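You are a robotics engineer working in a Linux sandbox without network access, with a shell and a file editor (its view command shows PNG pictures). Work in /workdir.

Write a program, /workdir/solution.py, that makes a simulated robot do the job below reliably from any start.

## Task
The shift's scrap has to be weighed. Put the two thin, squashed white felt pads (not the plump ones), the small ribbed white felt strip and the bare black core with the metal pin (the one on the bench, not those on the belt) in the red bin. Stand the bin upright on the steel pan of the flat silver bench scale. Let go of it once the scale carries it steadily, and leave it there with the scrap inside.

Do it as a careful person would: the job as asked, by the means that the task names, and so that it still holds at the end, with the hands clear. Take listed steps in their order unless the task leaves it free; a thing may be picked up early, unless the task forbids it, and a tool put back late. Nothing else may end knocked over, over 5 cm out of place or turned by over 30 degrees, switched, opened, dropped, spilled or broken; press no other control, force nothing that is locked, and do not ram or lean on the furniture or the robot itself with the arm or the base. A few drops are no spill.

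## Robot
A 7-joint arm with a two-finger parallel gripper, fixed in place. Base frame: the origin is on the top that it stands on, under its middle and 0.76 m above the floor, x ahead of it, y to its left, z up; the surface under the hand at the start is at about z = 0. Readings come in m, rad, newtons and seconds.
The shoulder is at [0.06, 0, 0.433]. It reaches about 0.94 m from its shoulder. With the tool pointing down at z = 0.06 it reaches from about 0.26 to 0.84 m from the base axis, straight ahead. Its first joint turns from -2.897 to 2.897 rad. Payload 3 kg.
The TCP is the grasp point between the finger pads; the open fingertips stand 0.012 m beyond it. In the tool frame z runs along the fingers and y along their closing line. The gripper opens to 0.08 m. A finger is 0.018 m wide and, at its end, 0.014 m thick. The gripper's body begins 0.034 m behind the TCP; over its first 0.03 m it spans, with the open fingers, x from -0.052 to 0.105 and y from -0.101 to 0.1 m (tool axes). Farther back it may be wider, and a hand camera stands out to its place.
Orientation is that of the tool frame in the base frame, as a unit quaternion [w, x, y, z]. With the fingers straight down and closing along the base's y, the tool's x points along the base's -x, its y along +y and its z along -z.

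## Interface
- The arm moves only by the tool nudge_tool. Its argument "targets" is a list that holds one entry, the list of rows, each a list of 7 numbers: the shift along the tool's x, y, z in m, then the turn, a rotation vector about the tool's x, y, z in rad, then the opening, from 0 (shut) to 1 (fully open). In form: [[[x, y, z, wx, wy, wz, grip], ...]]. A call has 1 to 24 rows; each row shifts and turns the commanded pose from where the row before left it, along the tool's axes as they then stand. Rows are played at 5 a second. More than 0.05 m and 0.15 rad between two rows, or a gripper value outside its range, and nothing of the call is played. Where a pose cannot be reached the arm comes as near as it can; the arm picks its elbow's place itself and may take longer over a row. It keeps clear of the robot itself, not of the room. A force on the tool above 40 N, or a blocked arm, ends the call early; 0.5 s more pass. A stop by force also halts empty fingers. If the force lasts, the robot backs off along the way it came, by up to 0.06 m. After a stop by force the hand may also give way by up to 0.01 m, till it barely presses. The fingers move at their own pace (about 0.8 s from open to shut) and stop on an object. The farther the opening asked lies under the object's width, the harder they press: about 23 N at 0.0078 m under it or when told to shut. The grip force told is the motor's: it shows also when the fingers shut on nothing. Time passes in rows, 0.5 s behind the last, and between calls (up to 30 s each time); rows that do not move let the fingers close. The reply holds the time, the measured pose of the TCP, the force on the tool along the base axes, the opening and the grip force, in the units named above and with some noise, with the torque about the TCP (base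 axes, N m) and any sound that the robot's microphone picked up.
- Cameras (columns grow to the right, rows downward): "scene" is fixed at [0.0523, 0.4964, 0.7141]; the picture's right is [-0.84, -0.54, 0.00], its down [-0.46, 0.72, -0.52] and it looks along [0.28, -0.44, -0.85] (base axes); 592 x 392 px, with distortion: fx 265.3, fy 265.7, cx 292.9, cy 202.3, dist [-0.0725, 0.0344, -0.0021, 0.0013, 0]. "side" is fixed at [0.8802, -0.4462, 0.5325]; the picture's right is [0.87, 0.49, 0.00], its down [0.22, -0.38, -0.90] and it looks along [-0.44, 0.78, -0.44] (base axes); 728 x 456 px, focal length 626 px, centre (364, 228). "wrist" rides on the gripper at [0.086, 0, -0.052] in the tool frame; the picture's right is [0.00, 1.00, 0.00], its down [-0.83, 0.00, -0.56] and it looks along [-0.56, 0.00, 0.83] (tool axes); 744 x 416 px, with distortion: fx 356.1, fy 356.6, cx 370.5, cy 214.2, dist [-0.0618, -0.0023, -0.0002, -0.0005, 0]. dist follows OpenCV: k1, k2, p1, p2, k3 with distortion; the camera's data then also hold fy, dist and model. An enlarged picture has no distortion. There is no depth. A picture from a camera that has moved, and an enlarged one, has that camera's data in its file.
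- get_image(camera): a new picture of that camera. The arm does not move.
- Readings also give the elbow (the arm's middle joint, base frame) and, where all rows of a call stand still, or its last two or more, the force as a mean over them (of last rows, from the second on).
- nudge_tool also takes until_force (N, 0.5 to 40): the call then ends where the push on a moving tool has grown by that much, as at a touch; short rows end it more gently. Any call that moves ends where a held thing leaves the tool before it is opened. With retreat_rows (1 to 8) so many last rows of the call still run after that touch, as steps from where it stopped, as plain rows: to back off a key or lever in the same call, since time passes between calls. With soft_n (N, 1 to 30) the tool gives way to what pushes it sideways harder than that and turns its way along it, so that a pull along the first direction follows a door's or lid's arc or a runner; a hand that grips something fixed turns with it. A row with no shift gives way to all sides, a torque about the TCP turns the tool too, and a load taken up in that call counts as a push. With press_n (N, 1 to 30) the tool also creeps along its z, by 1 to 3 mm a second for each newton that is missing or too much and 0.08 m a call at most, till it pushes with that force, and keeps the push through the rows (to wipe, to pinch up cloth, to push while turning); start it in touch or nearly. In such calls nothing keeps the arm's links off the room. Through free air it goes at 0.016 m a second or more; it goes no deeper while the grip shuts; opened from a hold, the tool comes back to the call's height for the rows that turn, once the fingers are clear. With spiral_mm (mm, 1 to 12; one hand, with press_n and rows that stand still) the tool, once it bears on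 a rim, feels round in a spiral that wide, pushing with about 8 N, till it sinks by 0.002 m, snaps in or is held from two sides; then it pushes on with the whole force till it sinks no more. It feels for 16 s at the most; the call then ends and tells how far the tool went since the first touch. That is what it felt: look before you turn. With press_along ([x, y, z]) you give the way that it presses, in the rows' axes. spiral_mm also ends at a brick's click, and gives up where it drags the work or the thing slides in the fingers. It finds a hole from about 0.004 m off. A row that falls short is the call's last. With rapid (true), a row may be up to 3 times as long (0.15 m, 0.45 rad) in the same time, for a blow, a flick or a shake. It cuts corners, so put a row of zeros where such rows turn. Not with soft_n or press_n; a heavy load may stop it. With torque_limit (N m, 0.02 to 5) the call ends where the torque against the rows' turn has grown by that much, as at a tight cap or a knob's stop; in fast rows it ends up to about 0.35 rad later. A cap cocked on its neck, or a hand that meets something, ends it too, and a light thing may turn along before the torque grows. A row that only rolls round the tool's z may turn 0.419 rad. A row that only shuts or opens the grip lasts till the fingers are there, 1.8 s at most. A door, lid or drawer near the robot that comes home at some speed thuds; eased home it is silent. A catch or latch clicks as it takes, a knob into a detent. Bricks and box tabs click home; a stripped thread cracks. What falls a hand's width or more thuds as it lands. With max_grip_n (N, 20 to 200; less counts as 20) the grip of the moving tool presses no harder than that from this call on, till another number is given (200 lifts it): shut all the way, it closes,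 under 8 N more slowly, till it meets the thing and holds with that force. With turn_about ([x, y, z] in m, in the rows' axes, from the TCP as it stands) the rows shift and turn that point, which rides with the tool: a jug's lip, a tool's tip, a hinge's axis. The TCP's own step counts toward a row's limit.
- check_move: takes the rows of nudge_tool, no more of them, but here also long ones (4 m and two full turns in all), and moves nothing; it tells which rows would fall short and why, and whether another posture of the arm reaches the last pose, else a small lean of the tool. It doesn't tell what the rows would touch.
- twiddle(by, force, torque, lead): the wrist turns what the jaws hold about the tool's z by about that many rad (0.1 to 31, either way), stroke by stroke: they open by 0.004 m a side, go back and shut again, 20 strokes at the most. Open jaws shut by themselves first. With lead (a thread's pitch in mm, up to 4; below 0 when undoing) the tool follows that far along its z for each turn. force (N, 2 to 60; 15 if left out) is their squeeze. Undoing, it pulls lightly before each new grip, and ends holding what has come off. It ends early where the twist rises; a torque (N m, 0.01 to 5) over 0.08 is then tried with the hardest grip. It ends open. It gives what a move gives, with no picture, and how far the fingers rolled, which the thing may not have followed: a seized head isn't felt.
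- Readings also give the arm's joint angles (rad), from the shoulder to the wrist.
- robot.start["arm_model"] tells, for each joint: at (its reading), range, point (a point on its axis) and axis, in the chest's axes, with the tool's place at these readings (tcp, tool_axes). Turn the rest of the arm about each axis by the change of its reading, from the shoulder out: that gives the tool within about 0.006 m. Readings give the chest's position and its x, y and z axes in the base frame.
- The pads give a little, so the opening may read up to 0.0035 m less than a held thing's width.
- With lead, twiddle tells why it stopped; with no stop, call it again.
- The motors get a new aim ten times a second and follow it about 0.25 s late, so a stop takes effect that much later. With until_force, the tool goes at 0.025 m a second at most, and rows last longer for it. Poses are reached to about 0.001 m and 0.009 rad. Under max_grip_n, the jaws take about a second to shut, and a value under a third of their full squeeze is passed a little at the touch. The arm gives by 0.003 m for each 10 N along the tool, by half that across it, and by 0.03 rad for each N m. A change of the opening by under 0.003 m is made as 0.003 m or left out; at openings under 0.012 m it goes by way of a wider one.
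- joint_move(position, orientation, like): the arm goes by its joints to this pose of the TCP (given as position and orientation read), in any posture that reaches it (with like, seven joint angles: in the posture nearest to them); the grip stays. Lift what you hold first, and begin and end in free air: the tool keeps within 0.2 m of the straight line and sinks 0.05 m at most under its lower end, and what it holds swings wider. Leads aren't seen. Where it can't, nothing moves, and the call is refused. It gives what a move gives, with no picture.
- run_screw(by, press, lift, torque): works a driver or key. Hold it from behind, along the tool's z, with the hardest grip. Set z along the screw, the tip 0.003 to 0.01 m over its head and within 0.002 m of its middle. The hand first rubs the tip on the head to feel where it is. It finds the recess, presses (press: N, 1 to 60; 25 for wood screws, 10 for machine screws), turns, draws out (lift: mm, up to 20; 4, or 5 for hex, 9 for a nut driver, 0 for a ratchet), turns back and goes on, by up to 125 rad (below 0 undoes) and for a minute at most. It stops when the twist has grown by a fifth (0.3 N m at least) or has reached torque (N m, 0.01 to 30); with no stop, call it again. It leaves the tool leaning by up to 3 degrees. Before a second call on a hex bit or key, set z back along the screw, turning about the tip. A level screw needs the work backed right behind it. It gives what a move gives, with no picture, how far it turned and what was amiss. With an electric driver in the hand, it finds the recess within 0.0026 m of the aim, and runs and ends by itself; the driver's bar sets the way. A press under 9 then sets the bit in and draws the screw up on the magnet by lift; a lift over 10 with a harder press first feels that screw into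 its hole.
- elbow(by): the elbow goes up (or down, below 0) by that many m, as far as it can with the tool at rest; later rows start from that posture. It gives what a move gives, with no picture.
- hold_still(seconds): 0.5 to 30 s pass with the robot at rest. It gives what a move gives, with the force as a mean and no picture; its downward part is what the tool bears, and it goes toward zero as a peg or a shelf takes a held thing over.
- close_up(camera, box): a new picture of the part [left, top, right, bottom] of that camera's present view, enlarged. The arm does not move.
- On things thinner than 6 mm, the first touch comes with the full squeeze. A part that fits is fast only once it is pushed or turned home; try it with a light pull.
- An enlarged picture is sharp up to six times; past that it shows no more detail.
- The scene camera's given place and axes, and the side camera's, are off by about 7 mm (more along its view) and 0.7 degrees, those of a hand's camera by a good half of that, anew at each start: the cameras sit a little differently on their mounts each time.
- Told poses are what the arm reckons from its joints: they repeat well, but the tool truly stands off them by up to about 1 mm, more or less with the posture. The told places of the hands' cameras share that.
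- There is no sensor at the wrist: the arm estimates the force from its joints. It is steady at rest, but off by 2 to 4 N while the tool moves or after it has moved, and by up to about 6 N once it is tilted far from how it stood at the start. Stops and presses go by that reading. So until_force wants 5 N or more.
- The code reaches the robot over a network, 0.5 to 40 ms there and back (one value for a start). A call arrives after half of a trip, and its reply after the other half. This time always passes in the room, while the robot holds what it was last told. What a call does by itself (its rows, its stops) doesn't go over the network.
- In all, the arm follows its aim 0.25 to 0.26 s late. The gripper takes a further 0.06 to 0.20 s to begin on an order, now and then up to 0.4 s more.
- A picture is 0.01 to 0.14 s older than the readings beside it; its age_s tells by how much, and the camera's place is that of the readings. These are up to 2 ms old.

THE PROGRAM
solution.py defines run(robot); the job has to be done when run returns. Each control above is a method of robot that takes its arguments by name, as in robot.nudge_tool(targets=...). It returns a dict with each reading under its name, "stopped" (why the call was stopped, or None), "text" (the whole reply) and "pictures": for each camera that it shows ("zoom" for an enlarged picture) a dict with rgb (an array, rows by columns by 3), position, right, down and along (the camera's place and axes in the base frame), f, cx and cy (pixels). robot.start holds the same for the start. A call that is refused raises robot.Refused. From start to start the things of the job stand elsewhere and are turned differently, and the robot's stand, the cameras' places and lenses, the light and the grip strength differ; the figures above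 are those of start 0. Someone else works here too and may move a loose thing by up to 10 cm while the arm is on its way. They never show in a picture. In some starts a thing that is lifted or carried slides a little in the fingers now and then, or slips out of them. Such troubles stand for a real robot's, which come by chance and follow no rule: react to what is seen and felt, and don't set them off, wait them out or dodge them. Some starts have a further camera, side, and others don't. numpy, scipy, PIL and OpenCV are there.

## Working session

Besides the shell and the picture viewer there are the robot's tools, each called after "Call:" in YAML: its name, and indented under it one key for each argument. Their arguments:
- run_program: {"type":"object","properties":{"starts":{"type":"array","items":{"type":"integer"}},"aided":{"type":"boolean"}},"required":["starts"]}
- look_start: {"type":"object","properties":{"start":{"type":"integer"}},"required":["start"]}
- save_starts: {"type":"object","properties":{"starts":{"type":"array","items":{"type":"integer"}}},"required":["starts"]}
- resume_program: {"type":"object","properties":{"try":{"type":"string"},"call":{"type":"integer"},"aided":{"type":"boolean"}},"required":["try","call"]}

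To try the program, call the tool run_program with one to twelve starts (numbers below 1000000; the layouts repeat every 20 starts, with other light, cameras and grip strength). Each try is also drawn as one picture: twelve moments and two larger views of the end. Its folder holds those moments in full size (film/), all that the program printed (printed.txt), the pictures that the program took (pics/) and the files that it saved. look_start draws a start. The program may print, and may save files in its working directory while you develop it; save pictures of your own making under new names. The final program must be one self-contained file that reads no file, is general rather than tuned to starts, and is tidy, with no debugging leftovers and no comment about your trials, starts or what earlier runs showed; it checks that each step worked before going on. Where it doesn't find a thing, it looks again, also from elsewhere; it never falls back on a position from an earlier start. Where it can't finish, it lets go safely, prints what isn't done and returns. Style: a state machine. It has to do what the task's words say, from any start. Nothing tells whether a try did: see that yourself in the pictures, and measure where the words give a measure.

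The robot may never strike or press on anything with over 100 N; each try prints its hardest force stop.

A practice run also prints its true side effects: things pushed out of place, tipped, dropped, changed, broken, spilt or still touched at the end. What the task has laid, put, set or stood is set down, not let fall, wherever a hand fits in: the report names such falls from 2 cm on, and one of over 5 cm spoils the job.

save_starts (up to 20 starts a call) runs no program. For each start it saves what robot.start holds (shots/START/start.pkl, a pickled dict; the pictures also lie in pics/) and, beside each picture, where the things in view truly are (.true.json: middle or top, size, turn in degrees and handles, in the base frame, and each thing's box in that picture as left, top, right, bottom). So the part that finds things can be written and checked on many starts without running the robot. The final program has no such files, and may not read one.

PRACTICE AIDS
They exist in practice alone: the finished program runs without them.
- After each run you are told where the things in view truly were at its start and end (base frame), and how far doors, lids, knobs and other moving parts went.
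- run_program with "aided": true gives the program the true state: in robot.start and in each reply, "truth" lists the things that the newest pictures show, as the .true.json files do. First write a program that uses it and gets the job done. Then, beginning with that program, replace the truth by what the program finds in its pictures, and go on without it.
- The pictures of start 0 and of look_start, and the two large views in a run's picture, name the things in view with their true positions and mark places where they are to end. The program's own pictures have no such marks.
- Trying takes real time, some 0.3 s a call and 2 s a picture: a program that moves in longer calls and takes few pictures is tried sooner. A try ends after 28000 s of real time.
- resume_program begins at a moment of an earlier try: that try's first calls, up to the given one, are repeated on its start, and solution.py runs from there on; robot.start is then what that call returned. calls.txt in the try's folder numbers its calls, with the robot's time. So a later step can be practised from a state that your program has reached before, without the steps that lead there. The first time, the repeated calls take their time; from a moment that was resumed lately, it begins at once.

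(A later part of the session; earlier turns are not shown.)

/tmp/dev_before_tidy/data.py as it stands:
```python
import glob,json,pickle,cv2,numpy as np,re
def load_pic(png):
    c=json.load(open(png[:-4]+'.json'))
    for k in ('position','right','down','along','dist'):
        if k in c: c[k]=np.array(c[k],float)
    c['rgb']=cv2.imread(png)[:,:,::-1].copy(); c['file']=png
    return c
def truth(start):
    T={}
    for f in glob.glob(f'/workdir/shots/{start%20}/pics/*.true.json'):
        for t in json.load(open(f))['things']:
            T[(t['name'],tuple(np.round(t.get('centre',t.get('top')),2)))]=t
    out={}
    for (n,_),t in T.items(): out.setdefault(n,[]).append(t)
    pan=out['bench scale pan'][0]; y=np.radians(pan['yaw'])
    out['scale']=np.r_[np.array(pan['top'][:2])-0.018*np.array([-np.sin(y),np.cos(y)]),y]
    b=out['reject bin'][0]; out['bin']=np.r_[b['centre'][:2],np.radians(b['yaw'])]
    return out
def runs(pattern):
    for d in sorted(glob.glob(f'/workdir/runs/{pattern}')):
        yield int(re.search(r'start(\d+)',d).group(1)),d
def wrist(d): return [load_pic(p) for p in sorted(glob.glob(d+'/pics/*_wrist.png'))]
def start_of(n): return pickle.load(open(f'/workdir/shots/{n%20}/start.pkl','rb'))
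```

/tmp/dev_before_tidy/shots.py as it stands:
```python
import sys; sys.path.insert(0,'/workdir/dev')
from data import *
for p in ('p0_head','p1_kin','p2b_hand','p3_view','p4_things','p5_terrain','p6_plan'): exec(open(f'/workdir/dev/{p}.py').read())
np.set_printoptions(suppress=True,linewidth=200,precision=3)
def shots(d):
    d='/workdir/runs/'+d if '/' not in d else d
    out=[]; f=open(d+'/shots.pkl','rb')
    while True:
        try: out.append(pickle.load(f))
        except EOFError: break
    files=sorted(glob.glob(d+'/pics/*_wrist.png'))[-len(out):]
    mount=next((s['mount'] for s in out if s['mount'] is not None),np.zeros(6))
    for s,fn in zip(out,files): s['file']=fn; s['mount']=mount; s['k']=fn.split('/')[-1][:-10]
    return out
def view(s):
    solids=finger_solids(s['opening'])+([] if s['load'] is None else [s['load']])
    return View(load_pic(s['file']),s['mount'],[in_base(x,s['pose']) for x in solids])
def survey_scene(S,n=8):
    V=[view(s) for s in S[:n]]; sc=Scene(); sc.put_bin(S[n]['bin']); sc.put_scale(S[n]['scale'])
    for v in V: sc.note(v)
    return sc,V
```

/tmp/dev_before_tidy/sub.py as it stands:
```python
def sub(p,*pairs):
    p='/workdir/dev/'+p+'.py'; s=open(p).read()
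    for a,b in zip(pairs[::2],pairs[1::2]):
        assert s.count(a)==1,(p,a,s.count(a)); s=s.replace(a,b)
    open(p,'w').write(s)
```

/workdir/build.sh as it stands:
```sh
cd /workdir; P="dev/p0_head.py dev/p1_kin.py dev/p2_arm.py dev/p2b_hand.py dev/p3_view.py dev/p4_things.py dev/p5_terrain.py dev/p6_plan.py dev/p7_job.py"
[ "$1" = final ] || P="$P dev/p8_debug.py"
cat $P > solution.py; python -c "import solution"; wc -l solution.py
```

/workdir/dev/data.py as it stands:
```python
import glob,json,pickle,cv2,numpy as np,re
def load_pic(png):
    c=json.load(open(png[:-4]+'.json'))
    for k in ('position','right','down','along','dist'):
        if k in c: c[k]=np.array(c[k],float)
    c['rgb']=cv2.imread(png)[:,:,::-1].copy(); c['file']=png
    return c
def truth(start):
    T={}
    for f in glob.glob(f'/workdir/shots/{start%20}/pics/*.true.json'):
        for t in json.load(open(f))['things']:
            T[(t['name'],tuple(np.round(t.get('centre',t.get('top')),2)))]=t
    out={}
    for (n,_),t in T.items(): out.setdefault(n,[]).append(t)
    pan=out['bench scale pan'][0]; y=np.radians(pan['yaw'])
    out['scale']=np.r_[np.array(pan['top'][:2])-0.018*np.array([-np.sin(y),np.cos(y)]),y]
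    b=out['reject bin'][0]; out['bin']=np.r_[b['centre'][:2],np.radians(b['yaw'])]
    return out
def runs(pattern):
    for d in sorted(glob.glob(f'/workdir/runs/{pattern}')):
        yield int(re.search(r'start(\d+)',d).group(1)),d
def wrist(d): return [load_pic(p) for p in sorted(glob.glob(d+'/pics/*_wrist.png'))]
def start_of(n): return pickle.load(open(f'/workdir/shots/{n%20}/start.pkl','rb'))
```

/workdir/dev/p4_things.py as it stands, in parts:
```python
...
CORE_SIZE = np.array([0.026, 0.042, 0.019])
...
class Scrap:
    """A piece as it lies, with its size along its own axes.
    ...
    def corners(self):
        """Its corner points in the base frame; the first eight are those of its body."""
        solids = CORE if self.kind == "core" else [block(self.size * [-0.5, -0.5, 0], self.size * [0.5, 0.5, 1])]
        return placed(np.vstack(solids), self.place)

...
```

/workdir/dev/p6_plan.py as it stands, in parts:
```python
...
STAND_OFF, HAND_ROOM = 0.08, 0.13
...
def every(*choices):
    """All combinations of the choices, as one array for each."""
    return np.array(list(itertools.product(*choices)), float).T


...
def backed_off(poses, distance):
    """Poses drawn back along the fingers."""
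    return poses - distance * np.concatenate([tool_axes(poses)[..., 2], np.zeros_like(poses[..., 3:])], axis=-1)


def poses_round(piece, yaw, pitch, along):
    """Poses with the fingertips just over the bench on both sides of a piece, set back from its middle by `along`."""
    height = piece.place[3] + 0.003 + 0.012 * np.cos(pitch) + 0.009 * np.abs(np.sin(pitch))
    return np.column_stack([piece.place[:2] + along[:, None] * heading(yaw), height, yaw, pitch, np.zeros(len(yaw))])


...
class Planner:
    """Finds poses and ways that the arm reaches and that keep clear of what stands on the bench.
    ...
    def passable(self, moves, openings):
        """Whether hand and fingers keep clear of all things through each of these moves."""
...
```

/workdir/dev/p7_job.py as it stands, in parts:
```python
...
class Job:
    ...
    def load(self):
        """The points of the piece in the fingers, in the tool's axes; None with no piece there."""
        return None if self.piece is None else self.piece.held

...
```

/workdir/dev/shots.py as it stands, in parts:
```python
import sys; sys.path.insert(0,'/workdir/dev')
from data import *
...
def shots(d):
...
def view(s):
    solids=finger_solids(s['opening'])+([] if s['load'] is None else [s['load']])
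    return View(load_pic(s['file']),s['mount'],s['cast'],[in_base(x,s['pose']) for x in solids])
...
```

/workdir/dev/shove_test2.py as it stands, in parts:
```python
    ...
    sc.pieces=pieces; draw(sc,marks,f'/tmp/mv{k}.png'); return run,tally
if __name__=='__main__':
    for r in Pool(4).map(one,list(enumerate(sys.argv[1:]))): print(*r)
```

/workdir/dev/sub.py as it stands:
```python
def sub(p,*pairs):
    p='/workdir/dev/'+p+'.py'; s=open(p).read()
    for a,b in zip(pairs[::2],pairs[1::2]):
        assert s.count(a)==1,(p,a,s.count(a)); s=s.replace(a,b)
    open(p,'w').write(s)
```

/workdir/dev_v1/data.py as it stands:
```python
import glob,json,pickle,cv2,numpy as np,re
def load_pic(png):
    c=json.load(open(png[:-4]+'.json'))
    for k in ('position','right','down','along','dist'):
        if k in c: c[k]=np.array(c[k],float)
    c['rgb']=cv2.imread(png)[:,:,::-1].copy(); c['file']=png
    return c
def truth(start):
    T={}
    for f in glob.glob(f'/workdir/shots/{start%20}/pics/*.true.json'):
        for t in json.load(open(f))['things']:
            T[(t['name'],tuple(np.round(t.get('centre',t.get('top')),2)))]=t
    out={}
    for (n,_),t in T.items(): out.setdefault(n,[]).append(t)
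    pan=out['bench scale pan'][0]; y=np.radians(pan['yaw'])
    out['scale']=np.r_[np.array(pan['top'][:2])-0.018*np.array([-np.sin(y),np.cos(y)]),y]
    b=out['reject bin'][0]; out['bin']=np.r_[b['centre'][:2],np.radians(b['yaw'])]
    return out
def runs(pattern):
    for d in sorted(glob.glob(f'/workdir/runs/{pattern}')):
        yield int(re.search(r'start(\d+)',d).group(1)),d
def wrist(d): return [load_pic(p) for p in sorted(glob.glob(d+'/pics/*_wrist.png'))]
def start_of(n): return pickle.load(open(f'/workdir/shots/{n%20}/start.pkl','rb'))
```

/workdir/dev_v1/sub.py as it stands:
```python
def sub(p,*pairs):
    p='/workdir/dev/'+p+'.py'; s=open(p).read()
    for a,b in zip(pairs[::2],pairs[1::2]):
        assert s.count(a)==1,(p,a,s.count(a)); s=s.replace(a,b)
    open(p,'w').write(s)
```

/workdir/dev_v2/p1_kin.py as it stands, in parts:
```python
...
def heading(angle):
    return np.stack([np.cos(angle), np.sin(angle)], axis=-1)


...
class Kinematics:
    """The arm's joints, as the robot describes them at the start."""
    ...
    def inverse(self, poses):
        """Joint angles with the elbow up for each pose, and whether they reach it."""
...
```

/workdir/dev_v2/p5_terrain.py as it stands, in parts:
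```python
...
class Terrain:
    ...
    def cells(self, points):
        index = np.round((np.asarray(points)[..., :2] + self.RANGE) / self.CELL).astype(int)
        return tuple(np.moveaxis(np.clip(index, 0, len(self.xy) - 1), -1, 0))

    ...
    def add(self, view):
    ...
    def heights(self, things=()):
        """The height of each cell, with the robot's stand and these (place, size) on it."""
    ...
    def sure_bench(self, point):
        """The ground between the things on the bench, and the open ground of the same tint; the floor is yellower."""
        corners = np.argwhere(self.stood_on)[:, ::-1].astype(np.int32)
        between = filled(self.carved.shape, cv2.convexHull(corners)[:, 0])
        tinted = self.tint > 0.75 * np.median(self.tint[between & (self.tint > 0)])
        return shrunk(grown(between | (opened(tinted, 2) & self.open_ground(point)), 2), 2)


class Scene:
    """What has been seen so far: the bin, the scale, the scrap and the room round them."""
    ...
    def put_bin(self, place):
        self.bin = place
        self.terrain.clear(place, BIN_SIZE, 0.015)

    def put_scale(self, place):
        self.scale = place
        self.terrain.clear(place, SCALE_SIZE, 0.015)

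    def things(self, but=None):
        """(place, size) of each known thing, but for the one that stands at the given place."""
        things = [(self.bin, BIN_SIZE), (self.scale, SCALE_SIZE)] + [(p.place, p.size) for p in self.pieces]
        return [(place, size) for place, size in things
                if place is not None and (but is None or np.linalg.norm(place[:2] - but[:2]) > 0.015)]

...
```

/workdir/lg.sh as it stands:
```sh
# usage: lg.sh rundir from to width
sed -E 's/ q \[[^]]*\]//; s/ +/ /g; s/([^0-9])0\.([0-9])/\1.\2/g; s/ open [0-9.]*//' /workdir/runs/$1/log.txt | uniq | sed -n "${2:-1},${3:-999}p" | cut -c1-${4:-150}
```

View /tmp/m.png

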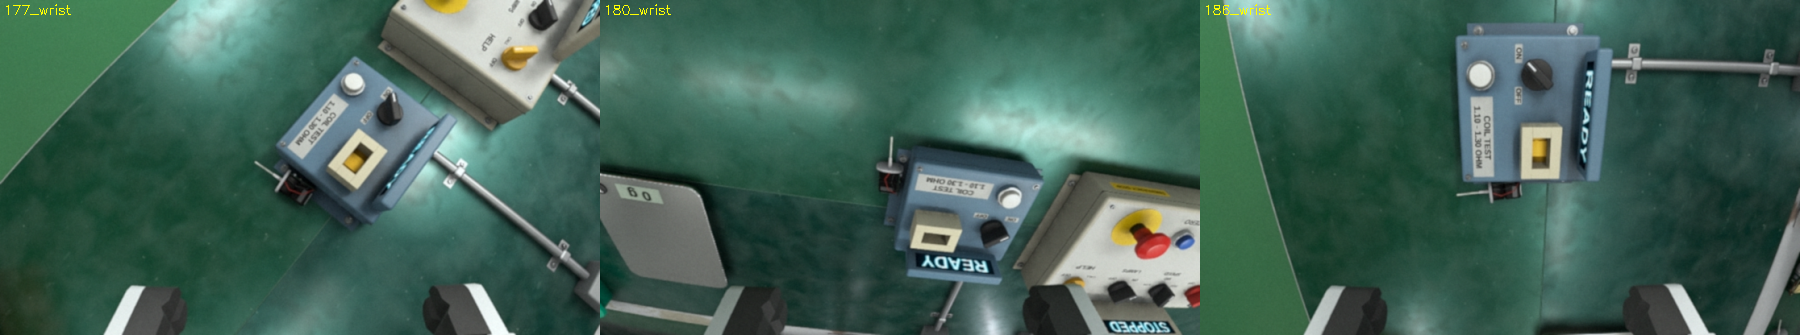

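```bash
cd /workdir; sed -i 's/^SPOTS = .*/SPOTS = {2: (-0.27, -0.16, np.pi \/ 2, 0.07), 3: (-0.265, -0.13, np.pi \/ 2 + 0.3, 0.07), 11: (-0.27, -0.17, np.pi \/ 2 - 0.3, 0.07)}/' solution.py; tail -1 solution.py; tail -20 solution.py > dev/p9_core_at.py
```

```text
SPOTS = {2: (-0.27, -0.16, np.pi / 2, 0.07), 3: (-0.265, -0.13, np.pi / 2 + 0.3, 0.07), 11: (-0.27, -0.17, np.pi / 2 - 0.3, 0.07)}
```

Call:
run_program:
  starts: [102,163,131]

```text
start 102: the program ran to its end; ended at 291 s after 206 calls; force stops 1, the hardest at 40 N; side effects: none; picture: runs/041_start102/film.png
truly, at the start (base frame, m): crushed pad middle [0.675, 0.337, 0.006], turned -10.0 degrees; reject bin middle [0.162, 0.418, 0.043], turned 144.0 degrees; crushed pad middle [0.547, 0.359, 0.006], turned -2.0 degrees; ribbed felt strip middle [0.417, 0.601, 0.005], turned -135.0 degrees; core with a torn wire middle [0.41, 0.481, 0.009], turned -135.0 degrees; bench scale pan top [0.472, 0.164, 0.018], turned -135.0 degrees; bench scale tare button middle [0.36, 0.199, 0.019], slid to -0.0 (shut 0.0, open 0.002); bench scale middle [0.46, 0.177, 0.009], turned -135.0 degrees
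truly, at the end (base frame, m): crushed pad middle [0.52, 0.158, 0.027], turned 106.0 degrees; reject bin middle [0.47, 0.165, 0.061], turned 135.0 degrees; crushed pad middle [0.463, 0.216, 0.027], turned -16.0 degrees; ribbed felt strip middle [0.433, 0.13, 0.026], turned -67.0 degrees; core with a torn wire middle [0.527, 0.491, 0.009], turned -141.0 degrees; bench scale pan top [0.472, 0.164, 0.018], turned -135.0 degrees; wick sleeve middle [0.408, -0.052, 0.005], turned -133.0 degrees; wick sleeve middle [0.388, -0.034, 0.005], turned -131.0 degrees; wick sleeve middle [0.409, -0.065, 0.005], turned 13.0 degrees; wick sleeve middle [0.382, -0.038, 0.005], turned -131.0 degrees; wick sleeve middle [0.416, -0.076, 0.005], turned -60.0 degrees; wick sleeve middle [0.404, -0.067, 0.005], turned 16.0 degrees; wick sleeve middle [0.371, -0.02, 0.005], turned -132.0 degrees; wick sleeve middle [0.388, -0.055, 0.005], turned -61.0 degrees; wick sleeve middle [0.378, -0.043, 0.005], turned -130.0 degrees; wick sleeve middle [0.357, -0.024, 0.009], turned -59.0 degrees
truly, parts that move: bench scale tare button slides from 0 (shut) to 2 (open) mm: -0 at the start, -0 to -0 on the way, -0 at the end; test key slides from 0 (shut) to 5 (open) mm: -0 at the start, -0 to -0 on the way, -0 at the end; tester power switch turns from 0 (shut) to 90 (open) degrees: 90 at the start, 90 to 90 on the way, 90 at the end; call lamp switch turns from 0 (shut) to 90 (open) degrees: 0 at the start, 0 to 0 on the way, 0 at the end; bench lamp switch turns from 0 (shut) to 90 (open) degrees: 90 at the start, 90 to 90 on the way, 90 at the end; emergency stop slides from 0 (shut) to 9 (open) mm: -0 at the start, -0 to -0 on the way, -0 at the end
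Not done: 1 core piece(s) not known to be in the bin.

start 163: the program ran to its end; ended at 281 s after 201 calls; force stops 0; side effects: none; picture: runs/041_start163/film.png
truly, at the start (base frame, m): crushed pad middle [0.746, 0.338, 0.006], turned -10.0 degrees; reject bin middle [0.314, 0.358, 0.043], turned -91.0 degrees; crushed pad middle [0.618, 0.359, 0.006], turned -2.0 degrees; ribbed felt strip middle [0.488, 0.601, 0.005], turned -135.0 degrees; core with a torn wire middle [0.481, 0.481, 0.009], turned -135.0 degrees; bench scale pan top [0.543, 0.164, 0.018], turned -135.0 degrees; wick sleeve middle [0.384, 0.002, 0.014], turned -117.0 degrees; wick sleeve middle [0.388, -0.016, 0.014], turned -74.0 degrees; wick sleeve middle [0.39, -0.02, 0.014], turned -74.0 degrees; wick sleeve middle [0.4, -0.014, 0.011], turned -108.0 degrees; wick sleeve middle [0.416, -0.014, 0.009], turned -57.0 degrees; wick sleeve middle [0.419, -0.018, 0.009], turned -55.0 degrees; wick sleeve middle [0.403, -0.01, 0.009], turned -107.0 degrees; wick sleeve middle [0.427, -0.024, 0.009], turned -59.0 degrees; wick sleeve middle [0.424, -0.045, 0.013], turned -70.0 degrees; wick sleeve middle [0.392, -0.025, 0.012], turned -77.0 degrees
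truly, at the end (base frame, m): crushed pad middle [0.58, 0.193, 0.027], turned 109.0 degrees; reject bin middle [0.544, 0.161, 0.061], turned -45.0 degrees; crushed pad middle [0.549, 0.111, 0.027], turned -18.0 degrees; ribbed felt strip middle [0.507, 0.125, 0.026], turned -65.0 degrees; core with a torn wire middle [0.64, 0.449, 0.009], turned 62.0 degrees; bench scale pan top [0.543, 0.164, 0.018], turned -135.0 degrees; bench scale middle [0.53, 0.177, 0.009], turned -135.0 degrees; bench scale tare button middle [0.431, 0.199, 0.019], slid to -0.0 (shut 0.0, open 0.002); finished core middle [0.873, 0.078, 0.006], turned 132.0 degrees; fitted pad middle [0.884, 0.089, 0.007], turned 132.0 degrees; vaporiser core middle [0.782, -0.016, 0.006], turned -24.0 degrees
truly, parts that move: bench scale tare button slides from 0 (shut) to 2 (open) mm: -0 at the start, -0 to -0 on the way, -0 at the end; test key slides from 0 (shut) to 5 (open) mm: -0 at the start, -0 to -0 on the way, -0 at the end; tester power switch turns from 0 (shut) to 90 (open) degrees: 90 at the start, 90 to 90 on the way, 90 at the end; emergency stop slides from 0 (shut) to 9 (open) mm: -0 at the start, -0 to -0 on the way, -0 at the end; call lamp switch turns from 0 (shut) to 90 (open) degrees: 0 at the start, 0 to 0 on the way, 0 at the end; bench lamp switch turns from 0 (shut) to 90 (open) degrees: 90 at the start, 90 to 90 on the way, 90 at the end; counter zero key slides from 0 (shut) to 5 (open) mm: -0 at the start, -0 to -0 on the way, -0 at the end
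Not done: 1 core piece(s) not known to be in the bin.

start 131: the program ran to its end; ended at 298 s after 204 calls; force stops 0; side effects: none; picture: runs/041_start131/film.png
truly, at the start (base frame, m): crushed pad middle [0.746, 0.338, 0.006], turned -10.0 degrees; reject bin middle [0.3, 0.405, 0.043], turned 153.0 degrees; crushed pad middle [0.618, 0.359, 0.006], turned -2.0 degrees; ribbed felt strip middle [0.488, 0.601, 0.005], turned -135.0 degrees; core with a torn wire middle [0.481, 0.481, 0.009], turned -135.0 degrees; bench scale pan top [0.543, 0.164, 0.018], turned -135.0 degrees; bench scale tare button middle [0.431, 0.199, 0.019], slid to -0.0 (shut 0.0, open 0.002); bench scale middle [0.53, 0.177, 0.009], turned -135.0 degrees; wick sleeve middle [0.357, 0.031, 0.012], turned -79.0 degrees; wick sleeve middle [0.362, 0.027, 0.013], turned -82.0 degrees; wick sleeve middle [0.356, 0.039, 0.009], turned -86.0 degrees; wick sleeve middle [0.36, 0.034, 0.009], turned -84.0 degrees; wick sleeve middle [0.371, 0.027, 0.009], turned -74.0 degrees; wick sleeve middle [0.345, 0.017, 0.017], turned 3.0 degrees; wick sleeve middle [0.374, 0.023, 0.008], turned -72.0 degrees; wick sleeve middle [0.382, 0.029, 0.005], turned -117.0 degrees
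truly, at the end (base frame, m): crushed pad middle [0.543, 0.116, 0.027], turned -16.0 degrees; reject bin middle [0.54, 0.167, 0.061], turned 135.0 degrees; crushed pad middle [0.56, 0.21, 0.027], turned -29.0 degrees; ribbed felt strip middle [0.503, 0.131, 0.026], turned -68.0 degrees; core with a torn wire middle [0.587, 0.194, 0.03], turned -162.0 degrees; bench scale pan top [0.543, 0.164, 0.018], turned -135.0 degrees; bench scale middle [0.53, 0.177, 0.009], turned -135.0 degrees; bench scale tare button middle [0.431, 0.199, 0.019], slid to -0.0 (shut 0.0, open 0.002); wick sleeve middle [0.393, 0.006, 0.009], turned -155.0 degrees; wick sleeve middle [0.374, 0.023, 0.008], turned -72.0 degrees; wick sleeve middle [0.416, -0.014, 0.009], turned -57.0 degrees; wick sleeve middle [0.362, 0.027, 0.013], turned -82.0 degrees; wick sleeve middle [0.384, 0.002, 0.014], turned -117.0 degrees; wick sleeve middle [0.376, 0.018, 0.009], turned -72.0 degrees; wick sleeve middle [0.419, -0.018, 0.009], turned -55.0 degrees; wick sleeve middle [0.427, -0.024, 0.009], turned -59.0 degrees
truly, parts that move: bench scale tare button slides from 0 (shut) to 2 (open) mm: -0 at the start, -0 to -0 on the way, -0 at the end; test key slides from 0 (shut) to 5 (open) mm: -0 at the start, -0 to -0 on the way, -0 at the end; tester power switch turns from 0 (shut) to 90 (open) degrees: 90 at the start, 90 to 90 on the way, 90 at the end; emergency stop slides from 0 (shut) to 9 (open) mm: -0 at the start, -0 to -0 on the way, -0 at the end; call lamp switch turns from 0 (shut) to 90 (open) degrees: 0 at the start, 0 to 0 on the way, 0 at the end; bench lamp switch turns from 0 (shut) to 90 (open) degrees: 90 at the start, 90 to 90 on the way, 90 at the end; counter zero key slides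 from 0 (shut) to 5 (open) mm: -0 at the start, -0 to -0 on the way, -0 at the end
```

```bash
cd /workdir; for r in 102 163 131; do echo == $r; sh lg.sh 041_start$r | awk '/FAULT dropped/{f=1} f&&n++<30' | grep -v -E "cand|CHOOSE" | cut -c1-130 | awk '{print} /STOW/{exit}'; done
```

```text
== 102
 150.9 FAULT dropped at [.537 .481 .07 2.358 0. 0. ]
 154.2 SEARCH at [.537 .481 .15 2.358 0. 0. ]
 159.0 swing True
 163.0 INSPECT at [.52 .495 .277 2.443 .524 0. ]
 167.7 sight core [.533 .487 .793] size [26. 42. 19.] mis .81 n1
 167.7 APPROACH at [ .548 .409 .122 1.745 -.262 0. ]
 167.7 travel failed 0 ()
 167.7 INSPECT at [ .548 .409 .122 1.745 -.262 0. ]
 170.5 sight core [.534 .486 .786] size [26. 42. 19.] mis .78 n3
 170.5 APPROACH at [ .546 .418 .122 1.745 -.262 0. ]
 176.2 sight core [.536 .48 .758] size [26. 42. 19.] mis .43 n3
 178.2 line_up (2.6959 [[ .518 .554 .018 10.183 .524 0. ] [ .529 .51 .018 10.183 .524 0. ]]) 1
 178.2 SHOVE at [.489 .526 .087 3.899 .524 0. ]
 190.2 INSPECT at [.498 .489 .087 3.899 .524 0. ]
 195.4 sight core [.533 .482 .703] size [26. 42. 19.] mis .68 n1
 195.4 APPROACH at [ .548 .411 .122 1.745 -.262 0. ]
 195.4 travel failed 0 ()
 195.4 INSPECT at [ .548 .411 .122 1.745 -.262 0. ]
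 197.8 sight core [.533 .482 .696] size [26. 42. 19.] mis .70 n2
 197.8 APPROACH at [ .546 .413 .122 1.745 -.262 0. ]
 197.8 travel failed 0 ()
== 163
 164.8 FAULT dropped at [ .626 .455 .07 -.483 0. 0. ]
 167.7 SEARCH at [ .626 .455 .15 -.483 0. 0. ]
 170.6 INSPECT at [ .644 .442 .277 -.698 .524 0. ]
 174.6 sight core [.631 .454 4.199] size [26. 42. 19.] mis .53 n1
 174.6 APPROACH at [ .56 .482 .122 -.349 -.262 0. ]
 174.6 travel failed 0 ()
 174.6 INSPECT at [ .56 .482 .122 -.349 -.262 0. ]
 177.0 sight core [.632 .454 4.192] size [26. 42. 19.] mis .55 n3
 177.0 APPROACH at [ .566 .478 .122 -.349 -.262 0. ]
 177.0 travel failed 0 ()
 177.0 INSPECT at [ .566 .478 .122 -.349 -.262 0. ]
 179.2 sight core [.628 .455 4.199] size [26. 42. 19.] mis .53 n3
 179.2 APPROACH at [ .566 .478 .122 -.349 -.262 0. ]
 179.2 travel failed 0 ()
 179.2 SURVEY at [ .566 .478 .122 -.349 -.262 0. ]
 185.8 swing True
 194.2 find_bin [.315 .357 1.547 0. ]
 194.2 find_scale [.531 .175 3.927 0. ]
 194.2 SURVEY at [-.004 .354 .44 1.75 .175 0. ]
== 131
 151.9 FAULT dropped at [.599 .489 .07 2.059 0. 0. ]
 154.6 SEARCH at [.599 .489 .15 2.059 0. 0. ]
 157.3 INSPECT at [.588 .508 .277 2.094 .524 0. ]
 165.9 sight core [.605 .484 .533] size [26. 42. 19.] mis .74 n1
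 165.9 APPROACH at [ .535 .507 .122 -.349 -.262 0. ]
 175.7 sight core [.601 .487 .423] size [26. 42. 19.] mis .47 n1
 177.2 line_up (1.7281 [[.567 .562 .017 9.847 .262 0. ] [.585 .521 .017 9.847 .262 0. ]]) 8
 177.2 SHOVE at [.548 .554 .094 3.564 .262 0. ]
 189.4 INSPECT at [.563 .519 .094 3.564 .262 0. ]
 198.7 sight core [.619 .457 .573] size [26. 42. 19.] mis .75 n1
 198.7 APPROACH at [ .535 .511 .122 -.349 -.262 0. ]
 203.3 sight core [.616 .462 .537] size [26. 42. 19.] mis .74 n1
 205.2 line_up (1.5415 [[ .656 .44 .017 7.343 -.262 0. ] [ .582 .481 .017 7.343 -.262 0. ]]) 8
 205.2 SHOVE at [ .646 .422 .094 1.06 -.262 0. ]
 220.3 INSPECT at [ .583 .457 .094 1.06 -.262 0. ]
 223.0 sight core [.55 .498 .607] size [26. 42. 19.] mis .76 n1
 223.0 APPROACH at [ .55 .438 .122 .349 -.262 0. ]
 228.5 sight core [.547 .494 .456] size [26. 42. 19.] mis .32 n1
 230.9 line_up (.6740 [[.534 .482 .015 2.027 0. 0. ]]) 8
 230.9 PICK at [ .534 .482 .095 2.027 -0. 0. ]
 239.1 pinch ok .0210 .0251 20.3000 3.8s
 239.1 STOW at [ .534 .482 .015 2.027 -0. 0. ]
```

```bash
cd /workdir; sh lg.sh 041_start102 | grep -B3 -A3 " stop " | cut -c1-170 | head -12; cat > dev/hem.py <<'E'
import sys,os; sys.path.insert(0,'/workdir/dev')
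from shots import *
def scene_at(run,t):
    f=f'/tmp/sc_{run}_{t}.pkl'; S=shots(run); S=[s for s in S if s['time']<=t+0.1]
    sc=Scene()
    if os.path.exists(f): sc.terrain.__dict__.update(pickle.load(open(f,'rb'))); sc.bin,sc.scale=S[-1]['bin'],S[-1]['scale']
    else:
        sc.put_bin(S[-1]['bin']); sc.put_scale(S[-1]['scale'])
        for s in S: sc.terrain.add(view(s))
        pickle.dump(sc.terrain.__dict__,open(f,'wb'))
    return sc,Kinematics(start_of(int(run.split('start')[1]))),S
CASES=[('041_start102',167.7,[.533,.487,.793]),('041_start163',174.6,[.631,.454,4.199]),('041_start131',165.9,[.605,.484,.533])]
if __name__=='__main__':
  ims=[]
  for run,t,pl in CASES:
    sc,kin,S=scene_at(run,t); q=Scrap('core',np.r_[pl,0],CORE_SIZE,0.5); h=sc.terrain.heights(sc.things())
    i,j=sc.terrain.cells(q.place); sub=h[i-18:i+18,j-18:j+18]
    img=cv2.resize(cv2.applyColorMap((np.clip(sub/0.25,0,1)*255).astype(np.uint8),cv2.COLORMAP_BONE),None,fx=14,fy=14,interpolation=0)
    for a in range(36):
        for b in range(36):
            if sub[a,b]>0: cv2.putText(img,str(int(round(min(sub[a,b],.99)*100))),(b*14,a*14+10),0,.28,(0,0,255))
    for c in q.corners: u=((c[:2]+1.1)/0.008-[i-18,j-18]+.5)*14; cv2.circle(img,(int(u[1]),int(u[0])),2,(0,255,255),-1)
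    ims.append((img,cv2.resize(cv2.imread(S[-2]['file']),(504,282))))
  cv2.imwrite('/tmp/m.png',np.hstack([np.vstack(x) for x in ims]))
E
OMP_NUM_THREADS=1 OPENBLAS_NUM_THREADS=1 timeout 500 python dev/hem.py
```

```text
 262.9 CHECK_SCALE at [.543 .193 .119 .786 0. 0. ]
 262.9 confirm scale [-.002 0. -.002]
 265.2 SET_BIN_DOWN at [.522 .113 .119 .786 0. 0. ]
 268.4 stop stopped in row 14: the force on the tool changed by as much as was ask [0. 0. .012]
 270.6 lowered True .0003 (-.7000 .7000 2.3000)
 273.7 steady (.8000 1.4000 2.5000) .0012
 278.0 VERIFY at [ .522 .113 .156 .786 -.001 -.002]
```

View /tmp/m.png

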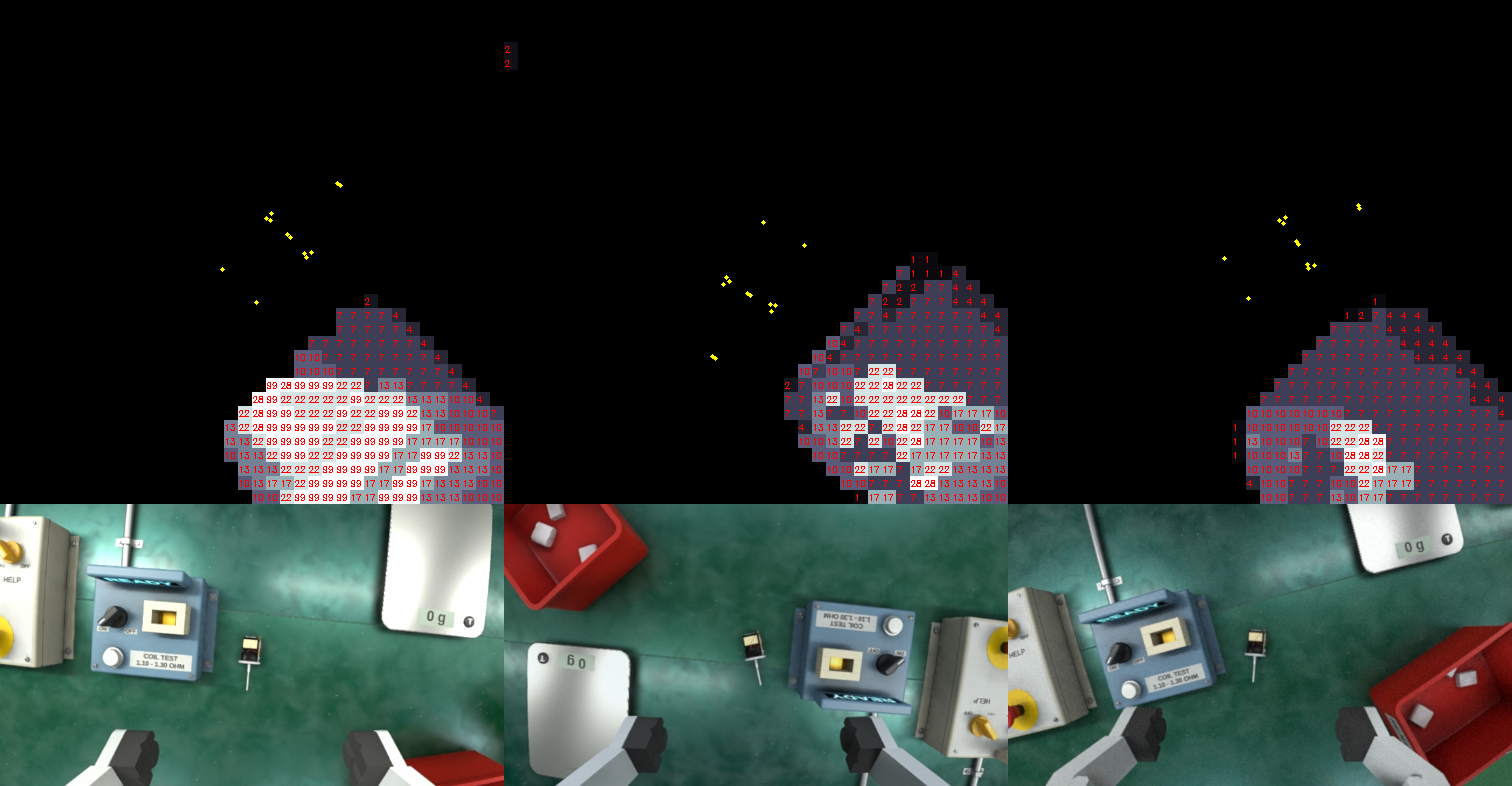

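```bash
cd /workdir; grep -n -i -E "stop|force" runs/041_start102/calls.txt | head -5 | cut -c1-200; sh lg.sh 041_start102 | grep -E "pinch" | cut -c1-100; cat > dev/hem2.py <<'E'
from hem import *
def shoves(self,piece,pitches,lengths,mingain,fstep=30):
        turn, facing, pitch, length = every(np.radians(np.arange(0, 360, 15)), np.radians(np.arange(0, 360, fstep)), np.radians(pitches), lengths)
        ahead = heading(piece.place[2] + turn)
        back = ((piece.place[:2] - piece.corners[:, :2]) @ ahead.T).max(axis=0) + 0.022
        poses = poses_round(piece, piece.place[2] + turn + facing, pitch, np.zeros(len(turn)))
        poses[:, :2] -= back[:, None] * ahead
        ends, goals = poses.copy(), piece.place[:2] + length[:, None] * ahead
        ends[:, :2] += (length[:, None] + 0.01) * ahead
        lanes = np.vstack([piece.corners[:, None, :2] + share * length[:, None] * ahead for share in (0.5, 1)])
        free = self.terrain.sure_bench(self.scene.scale) & (self.heights == 0)
        room = cv2.distanceTransform((self.heights < 0.04).astype(np.uint8), cv2.DIST_L2, 5) * self.terrain.CELL
        gain = room[self.terrain.cells(goals)].clip(0, HAND_ROOM) - room[self.terrain.cells(piece.place)]
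        useful = free[self.terrain.cells(lanes)].all(axis=0) & (gain > mingain)
        moves=np.stack([backed_off(poses, STAND_OFF), poses, ends], axis=1)
        idx=np.nonzero(useful)[0]; ok=np.concatenate([self.passable(moves[b],0.0) for b in np.array_split(idx,len(idx)//300+1)]); idx2=idx[ok]
        r=np.all([self.kin.inverse(moves[idx2,k])[1] for k in range(3)],axis=0) if len(idx2) else np.zeros(0,bool); idx3=idx2[r]
        print(pitches,lengths,'useful',len(idx),'passable',len(idx2),'reach',len(idx3),'room',room[self.terrain.cells(piece.place)].round(3))
        for k in idx3[np.argsort(-gain[idx3])][:4]: print('   turn',np.degrees([turn[k],facing[k],pitch[k]]).round(),'len',length[k],'back',back[k].round(3),'gain',gain[k].round(3))
for run,t,pl in CASES:
    sc,kin,S=scene_at(run,t); q=Scrap('core',np.r_[pl,0],CORE_SIZE,0.5); P=Planner(kin,sc,S[-1]['pose'],but=q.place); print(run)
    shoves(P,q,[0,-15,15,30],(.035,.055,.075),0.01)
    shoves(P,q,[0,-12,-24,15,30,42],(.04,.07,.1),0.005,15)
E
cd dev; OMP_NUM_THREADS=1 OPENBLAS_NUM_THREADS=1 timeout 500 python hem2.py
```

```text
 39.0 pinch ok .0245 .0247 2.9000 3.0s
 72.7 pinch ok .0236 .0247 2.9000 4.3s
 103.9 pinch ok .0250 .0258 2.2000 3.2s
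 139.4 pinch ok .0210 .0251 20.7000 3.9s
041_start102
[0, -15, 15, 30] (0.035, 0.055, 0.075) useful 1632 passable 0 reach 0 room 0.058
[0, -12, -24, 15, 30, 42] (0.04, 0.07, 0.1) useful 5184 passable 66 reach 54 room 0.058
   turn [225. 285.  42.] len 0.1 back 0.066 gain 0.066
   turn [225. 270.  42.] len 0.1 back 0.066 gain 0.066
   turn [240.  90. -24.] len 0.1 back 0.075 gain 0.05
   turn [240.  75. -24.] len 0.1 back 0.075 gain 0.05
041_start163
[0, -15, 15, 30] (0.035, 0.055, 0.075) useful 1488 passable 0 reach 0 room 0.062
[0, -12, -24, 15, 30, 42] (0.04, 0.07, 0.1) useful 5040 passable 76 reach 69 room 0.062
   turn [ 30. 300.  42.] len 0.1 back 0.044 gain 0.068
   turn [ 30. 315.  42.] len 0.1 back 0.044 gain 0.068
   turn [ 30. 330.  42.] len 0.1 back 0.044 gain 0.068
   turn [ 45. 105. -24.] len 0.1 back 0.046 gain 0.059
041_start131
[0, -15, 15, 30] (0.035, 0.055, 0.075) useful 1776 passable 18 reach 18 room 0.056
   turn [255. 270.  30.] len 0.075 back 0.081 gain 0.034
   turn [255. 240.  30.] len 0.055 back 0.081 gain 0.029
   turn [255. 270.  30.] len 0.055 back 0.081 gain 0.029
   turn [255. 240.  30.] len 0.035 back 0.081 gain 0.018
[0, -12, -24, 15, 30, 42] (0.04, 0.07, 0.1) useful 5616 passable 164 reach 161 room 0.056
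   turn [240. 285.  42.] len 0.1 back 0.075 gain 0.067
   turn [240. 270.  42.] len 0.1 back 0.075 gain 0.067
   turn [120.  75.  42.] len 0.1 back 0.046 gain 0.067
   turn [120. 105.  42.] len 0.1 back 0.046 gain 0.067
```

```bash
cd /workdir; python - <<'E'
import sys; sys.path.insert(0,'/workdir/dev')
from sub import sub
sub('p6_plan', '''        turn, facing, pitch, length = every(np.radians(np.arange(0, 360, 15)), np.radians(np.arange(0, 360, 30)),
                                            np.radians([0, -15, 15, 30]), (0.035, 0.055, 0.075))
''', '''        angles = np.radians(np.arange(0, 360, 15))
        turn, facing, pitch, length = every(angles, angles, np.radians([0, -12, -24, 15, 30, 42]), (0.04, 0.065, 0.09))
''')
E
sh build.sh; awk '$2>162 && $2<164' runs/041_start102/calls.txt; awk '$2>170 && $2<171' runs/041_start163/calls.txt
```

```text
1907 solution.py
111 163.0 s nudge_tool
112 163.0 s get_image
115 170.6 s nudge_tool
116 170.6 s get_image
```

Call:
resume_program:
  try: "041_start102"
  call: 112

```text
start 102: the program ran to its end; ended at 386 s after 166 calls; force stops 1, the hardest at 40 N; side effects: none; picture: runs/042_start102/film.png
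truly, at the start (base frame, m): crushed pad middle [0.675, 0.337, 0.006], turned -10.0 degrees; reject bin middle [0.162, 0.418, 0.043], turned 144.0 degrees; crushed pad middle [0.547, 0.359, 0.006], turned -2.0 degrees; ribbed felt strip middle [0.417, 0.601, 0.005], turned -135.0 degrees; core with a torn wire middle [0.41, 0.481, 0.009], turned -135.0 degrees; bench scale pan top [0.472, 0.164, 0.018], turned -135.0 degrees; bench scale tare button middle [0.36, 0.199, 0.019], slid to -0.0 (shut 0.0, open 0.002); bench scale middle [0.46, 0.177, 0.009], turned -135.0 degrees
truly, at the end (base frame, m): crushed pad middle [0.525, 0.155, 0.027], turned 106.0 degrees; reject bin middle [0.475, 0.162, 0.061], turned 135.0 degrees; crushed pad middle [0.468, 0.213, 0.027], turned -16.0 degrees; ribbed felt strip middle [0.438, 0.129, 0.025], turned -67.0 degrees; core with a torn wire middle [0.428, 0.135, 0.039], turned -114.0 degrees; bench scale pan top [0.472, 0.164, 0.018], turned -135.0 degrees; bench scale middle [0.46, 0.177, 0.009], turned -135.0 degrees; bench scale tare button middle [0.36, 0.199, 0.019], slid to -0.0 (shut 0.0, open 0.002); finished core middle [0.802, 0.078, 0.006], turned 132.0 degrees; fitted pad middle [0.814, 0.088, 0.007], turned 132.0 degrees; vaporiser core middle [0.711, -0.016, 0.006], turned -24.0 degrees
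truly, parts that move: bench scale tare button slides from 0 (shut) to 2 (open) mm: -0 at the start, -0 to -0 on the way, -0 at the end; test key slides from 0 (shut) to 5 (open) mm: -0 at the start, -0 to -0 on the way, -0 at the end; tester power switch turns from 0 (shut) to 90 (open) degrees: 90 at the start, 90 to 90 on the way, 90 at the end; call lamp switch turns from 0 (shut) to 90 (open) degrees: 0 at the start, 0 to 0 on the way, 0 at the end; bench lamp switch turns from 0 (shut) to 90 (open) degrees: 90 at the start, 90 to 90 on the way, 90 at the end; emergency stop slides from 0 (shut) to 9 (open) mm: -0 at the start, -0 to -0 on the way, -0 at the end; counter zero key slides from 0 (shut) to 5 (open) mm: -0 at the start, -0 to -0 on the way, -0 at the end
```

Call:
resume_program:
  try: "041_start163"
  call: 116

```text
start 163: the program ran to its end; ended at 356 s after 132 calls; force stops 0; side effects: none; picture: runs/043_start163/film.png
truly, at the start (base frame, m): crushed pad middle [0.746, 0.338, 0.006], turned -10.0 degrees; reject bin middle [0.314, 0.358, 0.043], turned -91.0 degrees; crushed pad middle [0.618, 0.359, 0.006], turned -2.0 degrees; ribbed felt strip middle [0.488, 0.601, 0.005], turned -135.0 degrees; core with a torn wire middle [0.481, 0.481, 0.009], turned -135.0 degrees; bench scale pan top [0.543, 0.164, 0.018], turned -135.0 degrees; wick sleeve middle [0.384, 0.002, 0.014], turned -117.0 degrees; wick sleeve middle [0.388, -0.016, 0.014], turned -74.0 degrees; wick sleeve middle [0.39, -0.02, 0.014], turned -74.0 degrees; wick sleeve middle [0.4, -0.014, 0.011], turned -108.0 degrees; wick sleeve middle [0.416, -0.014, 0.009], turned -57.0 degrees; wick sleeve middle [0.419, -0.018, 0.009], turned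 -55.0 degrees; wick sleeve middle [0.403, -0.01, 0.009], turned -107.0 degrees; wick sleeve middle [0.427, -0.024, 0.009], turned -59.0 degrees; wick sleeve middle [0.424, -0.045, 0.013], turned -70.0 degrees; wick sleeve middle [0.392, -0.025, 0.012], turned -77.0 degrees
truly, at the end (base frame, m): crushed pad middle [0.507, 0.134, 0.027], turned -70.0 degrees; reject bin middle [0.543, 0.167, 0.061], turned 135.0 degrees; crushed pad middle [0.537, 0.216, 0.027], turned 163.0 degrees; ribbed felt strip middle [0.579, 0.203, 0.026], turned 115.0 degrees; core with a torn wire middle [0.497, 0.139, 0.042], turned -123.0 degrees; bench scale pan top [0.543, 0.164, 0.018], turned -135.0 degrees; bench scale middle [0.53, 0.177, 0.009], turned -135.0 degrees; finished core middle [0.873, 0.078, 0.006], turned 132.0 degrees; fitted pad middle [0.884, 0.089, 0.007], turned 132.0 degrees; vaporiser core middle [0.782, -0.016, 0.006], turned -24.0 degrees; bench scale tare button middle [0.431, 0.199, 0.019], slid to -0.0 (shut 0.0, open 0.002)
truly, parts that move: bench scale tare button slides from 0 (shut) to 2 (open) mm: -0 at the start, -0 to -0 on the way, -0 at the end; test key slides from 0 (shut) to 5 (open) mm: -0 at the start, -0 to -0 on the way, -0 at the end; tester power switch turns from 0 (shut) to 90 (open) degrees: 90 at the start, 90 to 90 on the way, 90 at the end; emergency stop slides from 0 (shut) to 9 (open) mm: -0 at the start, -0 to -0 on the way, -0 at the end; call lamp switch turns from 0 (shut) to 90 (open) degrees: 0 at the start, 0 to 0 on the way, 0 at the end; bench lamp switch turns from 0 (shut) to 90 (open) degrees: 90 at the start, 90 to 90 on the way, 90 at the end; counter zero key slides from 0 (shut) to 5 (open) mm: -0 at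 the start, -0 to -0 on the way, -0 at the end
```

```bash
cd /workdir; for r in $(ls runs | tail -2); do echo == $r; sh lg.sh $r | grep -v -E "cand|CHOOSE" | cut -c1-130 | awk '{print} /STOW/{exit}' | head -30; done
```

```text
== 042_start102
 163.0 SURVEY at [ .519 .495 .276 2.441 .521 -.001]
 166.3 swing True
 180.9 find_bin [.165 .42 2.517 0. ]
 180.9 find_scale [.463 .177 3.926 0. ]
 180.9 INSPECT at [ .4 -.017 .44 -.05 .384 0. ]
 189.5 sight core [.541 .482 .854] size [26. 42. 19.] mis .81 n1
 189.5 APPROACH at [ .47 .483 .122 -0. -.262 0. ]
 189.5 travel failed 0 ()
 189.5 INSPECT at [ .47 .483 .122 -0. -.262 0. ]
 192.9 sight core [.541 .482 .884] size [26. 42. 19.] mis .79 n1
 192.9 APPROACH at [ .471 .482 .122 0. -.262 0. ]
 196.9 sight core [.542 .489 1.03 ] size [26. 42. 19.] mis .83 n1
 196.9 line_up None 0
 196.9 APPROACH at [ .553 .43 .091 .884 -.419 0. ]
 196.9 travel failed 0 ()
 196.9 INSPECT at [ .553 .43 .091 .884 -.419 0. ]
 201.6 sight core [.542 .486 .959] size [26. 42. 19.] mis .79 n1
 201.6 APPROACH at [ .507 .428 .122 1.047 -.262 0. ]
 204.9 sight core [.543 .49 1.02 ] size [26. 42. 19.] mis .81 n1
 204.9 line_up None 1
 204.9 APPROACH at [ .546 .43 .091 .697 -.419 0. ]
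 208.9 sight core [.491 .5 4.032] size [26. 42. 19.] mis 1.03 n1
 208.9 INSPECT at [ .483 .534 .091 .758 -.419 0. ]
 211.2 sight None
 211.2 SEARCH at [ .438 .455 .122 .698 -.262 0. ]
 224.1 COUNT at [ .402 .575 .252 -.698 0. 0. ]
 227.2 find_bin [.163 .417 2.516 0. ]
 227.2 contents {'felt': 3, 'core': 0}
 229.8 find_bin [.163 .417 2.522 0. ]
 229.8 contents {'felt': 3, 'core': 0}
== 043_start163
 170.6 SURVEY at [ .644 .441 .276 -.691 .522 -.006]
 174.6 swing True
 189.1 find_bin [.315 .355 1.549 0. ]
 189.1 find_scale [.53 .175 3.932 0. ]
 189.1 INSPECT at [ .4 -.002 .44 -.007 .384 0. ]
 198.3 sight core [.63 .464 3.993] size [26. 42. 19.] mis .79 n1
 198.3 APPROACH at [ .575 .416 .122 .698 -.262 0. ]
 198.3 travel failed 0 ()
 198.3 INSPECT at [ .575 .416 .122 .698 -.262 0. ]
 202.2 sight core [.63 .464 4.003] size [26. 42. 19.] mis .76 n1
 202.2 APPROACH at [ .577 .419 .122 .698 -.262 0. ]
 205.0 sight core [.628 .484 2.955] size [26. 42. 19.] mis 1.13 n2
 205.0 INSPECT at [ .666 .392 .091 .6 -.419 0. ]
 207.7 sight None
 207.7 SEARCH at [ .574 .439 .122 .698 -.262 0. ]
 222.2 COUNT at [ .518 .523 .252 -.349 0. 0. ]
 225.3 find_bin [.314 .357 1.551 0. ]
 225.3 contents {'felt': 3, 'core': 0}
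 227.8 find_bin [.315 .357 1.545 0. ]
 227.8 contents {'felt': 3, 'core': 0}
 233.3 find_bin [.315 .357 1.55 0. ]
 233.3 contents {'felt': 3, 'core': 0}
 233.3 INSPECT at [.384 .237 .329 2.094 0. 0. ]
 238.4 sight core [.628 .456 4.189] size [26. 42. 19.] mis .55 n1
 238.4 APPROACH at [ .665 .403 .122 2.094 -.262 0. ]
 243.7 sight core [.636 .457 4.143] size [26. 42. 19.] mis .90 n1
 246.5 line_up (1.2528 [[ .615 .498 .018 6.761 -.419 0. ] [ .661 .409 .018 6.761 -.419 0. ]]) 8
 246.5 SHOVE at [ .586 .483 .091 .478 -.419 0. ]
 262.6 INSPECT at [ .624 .407 .091 .478 -.419 0. ]
 266.1 sight core [.632 .419 3.462] size [26. 42. 19.] mis .55 n1
```

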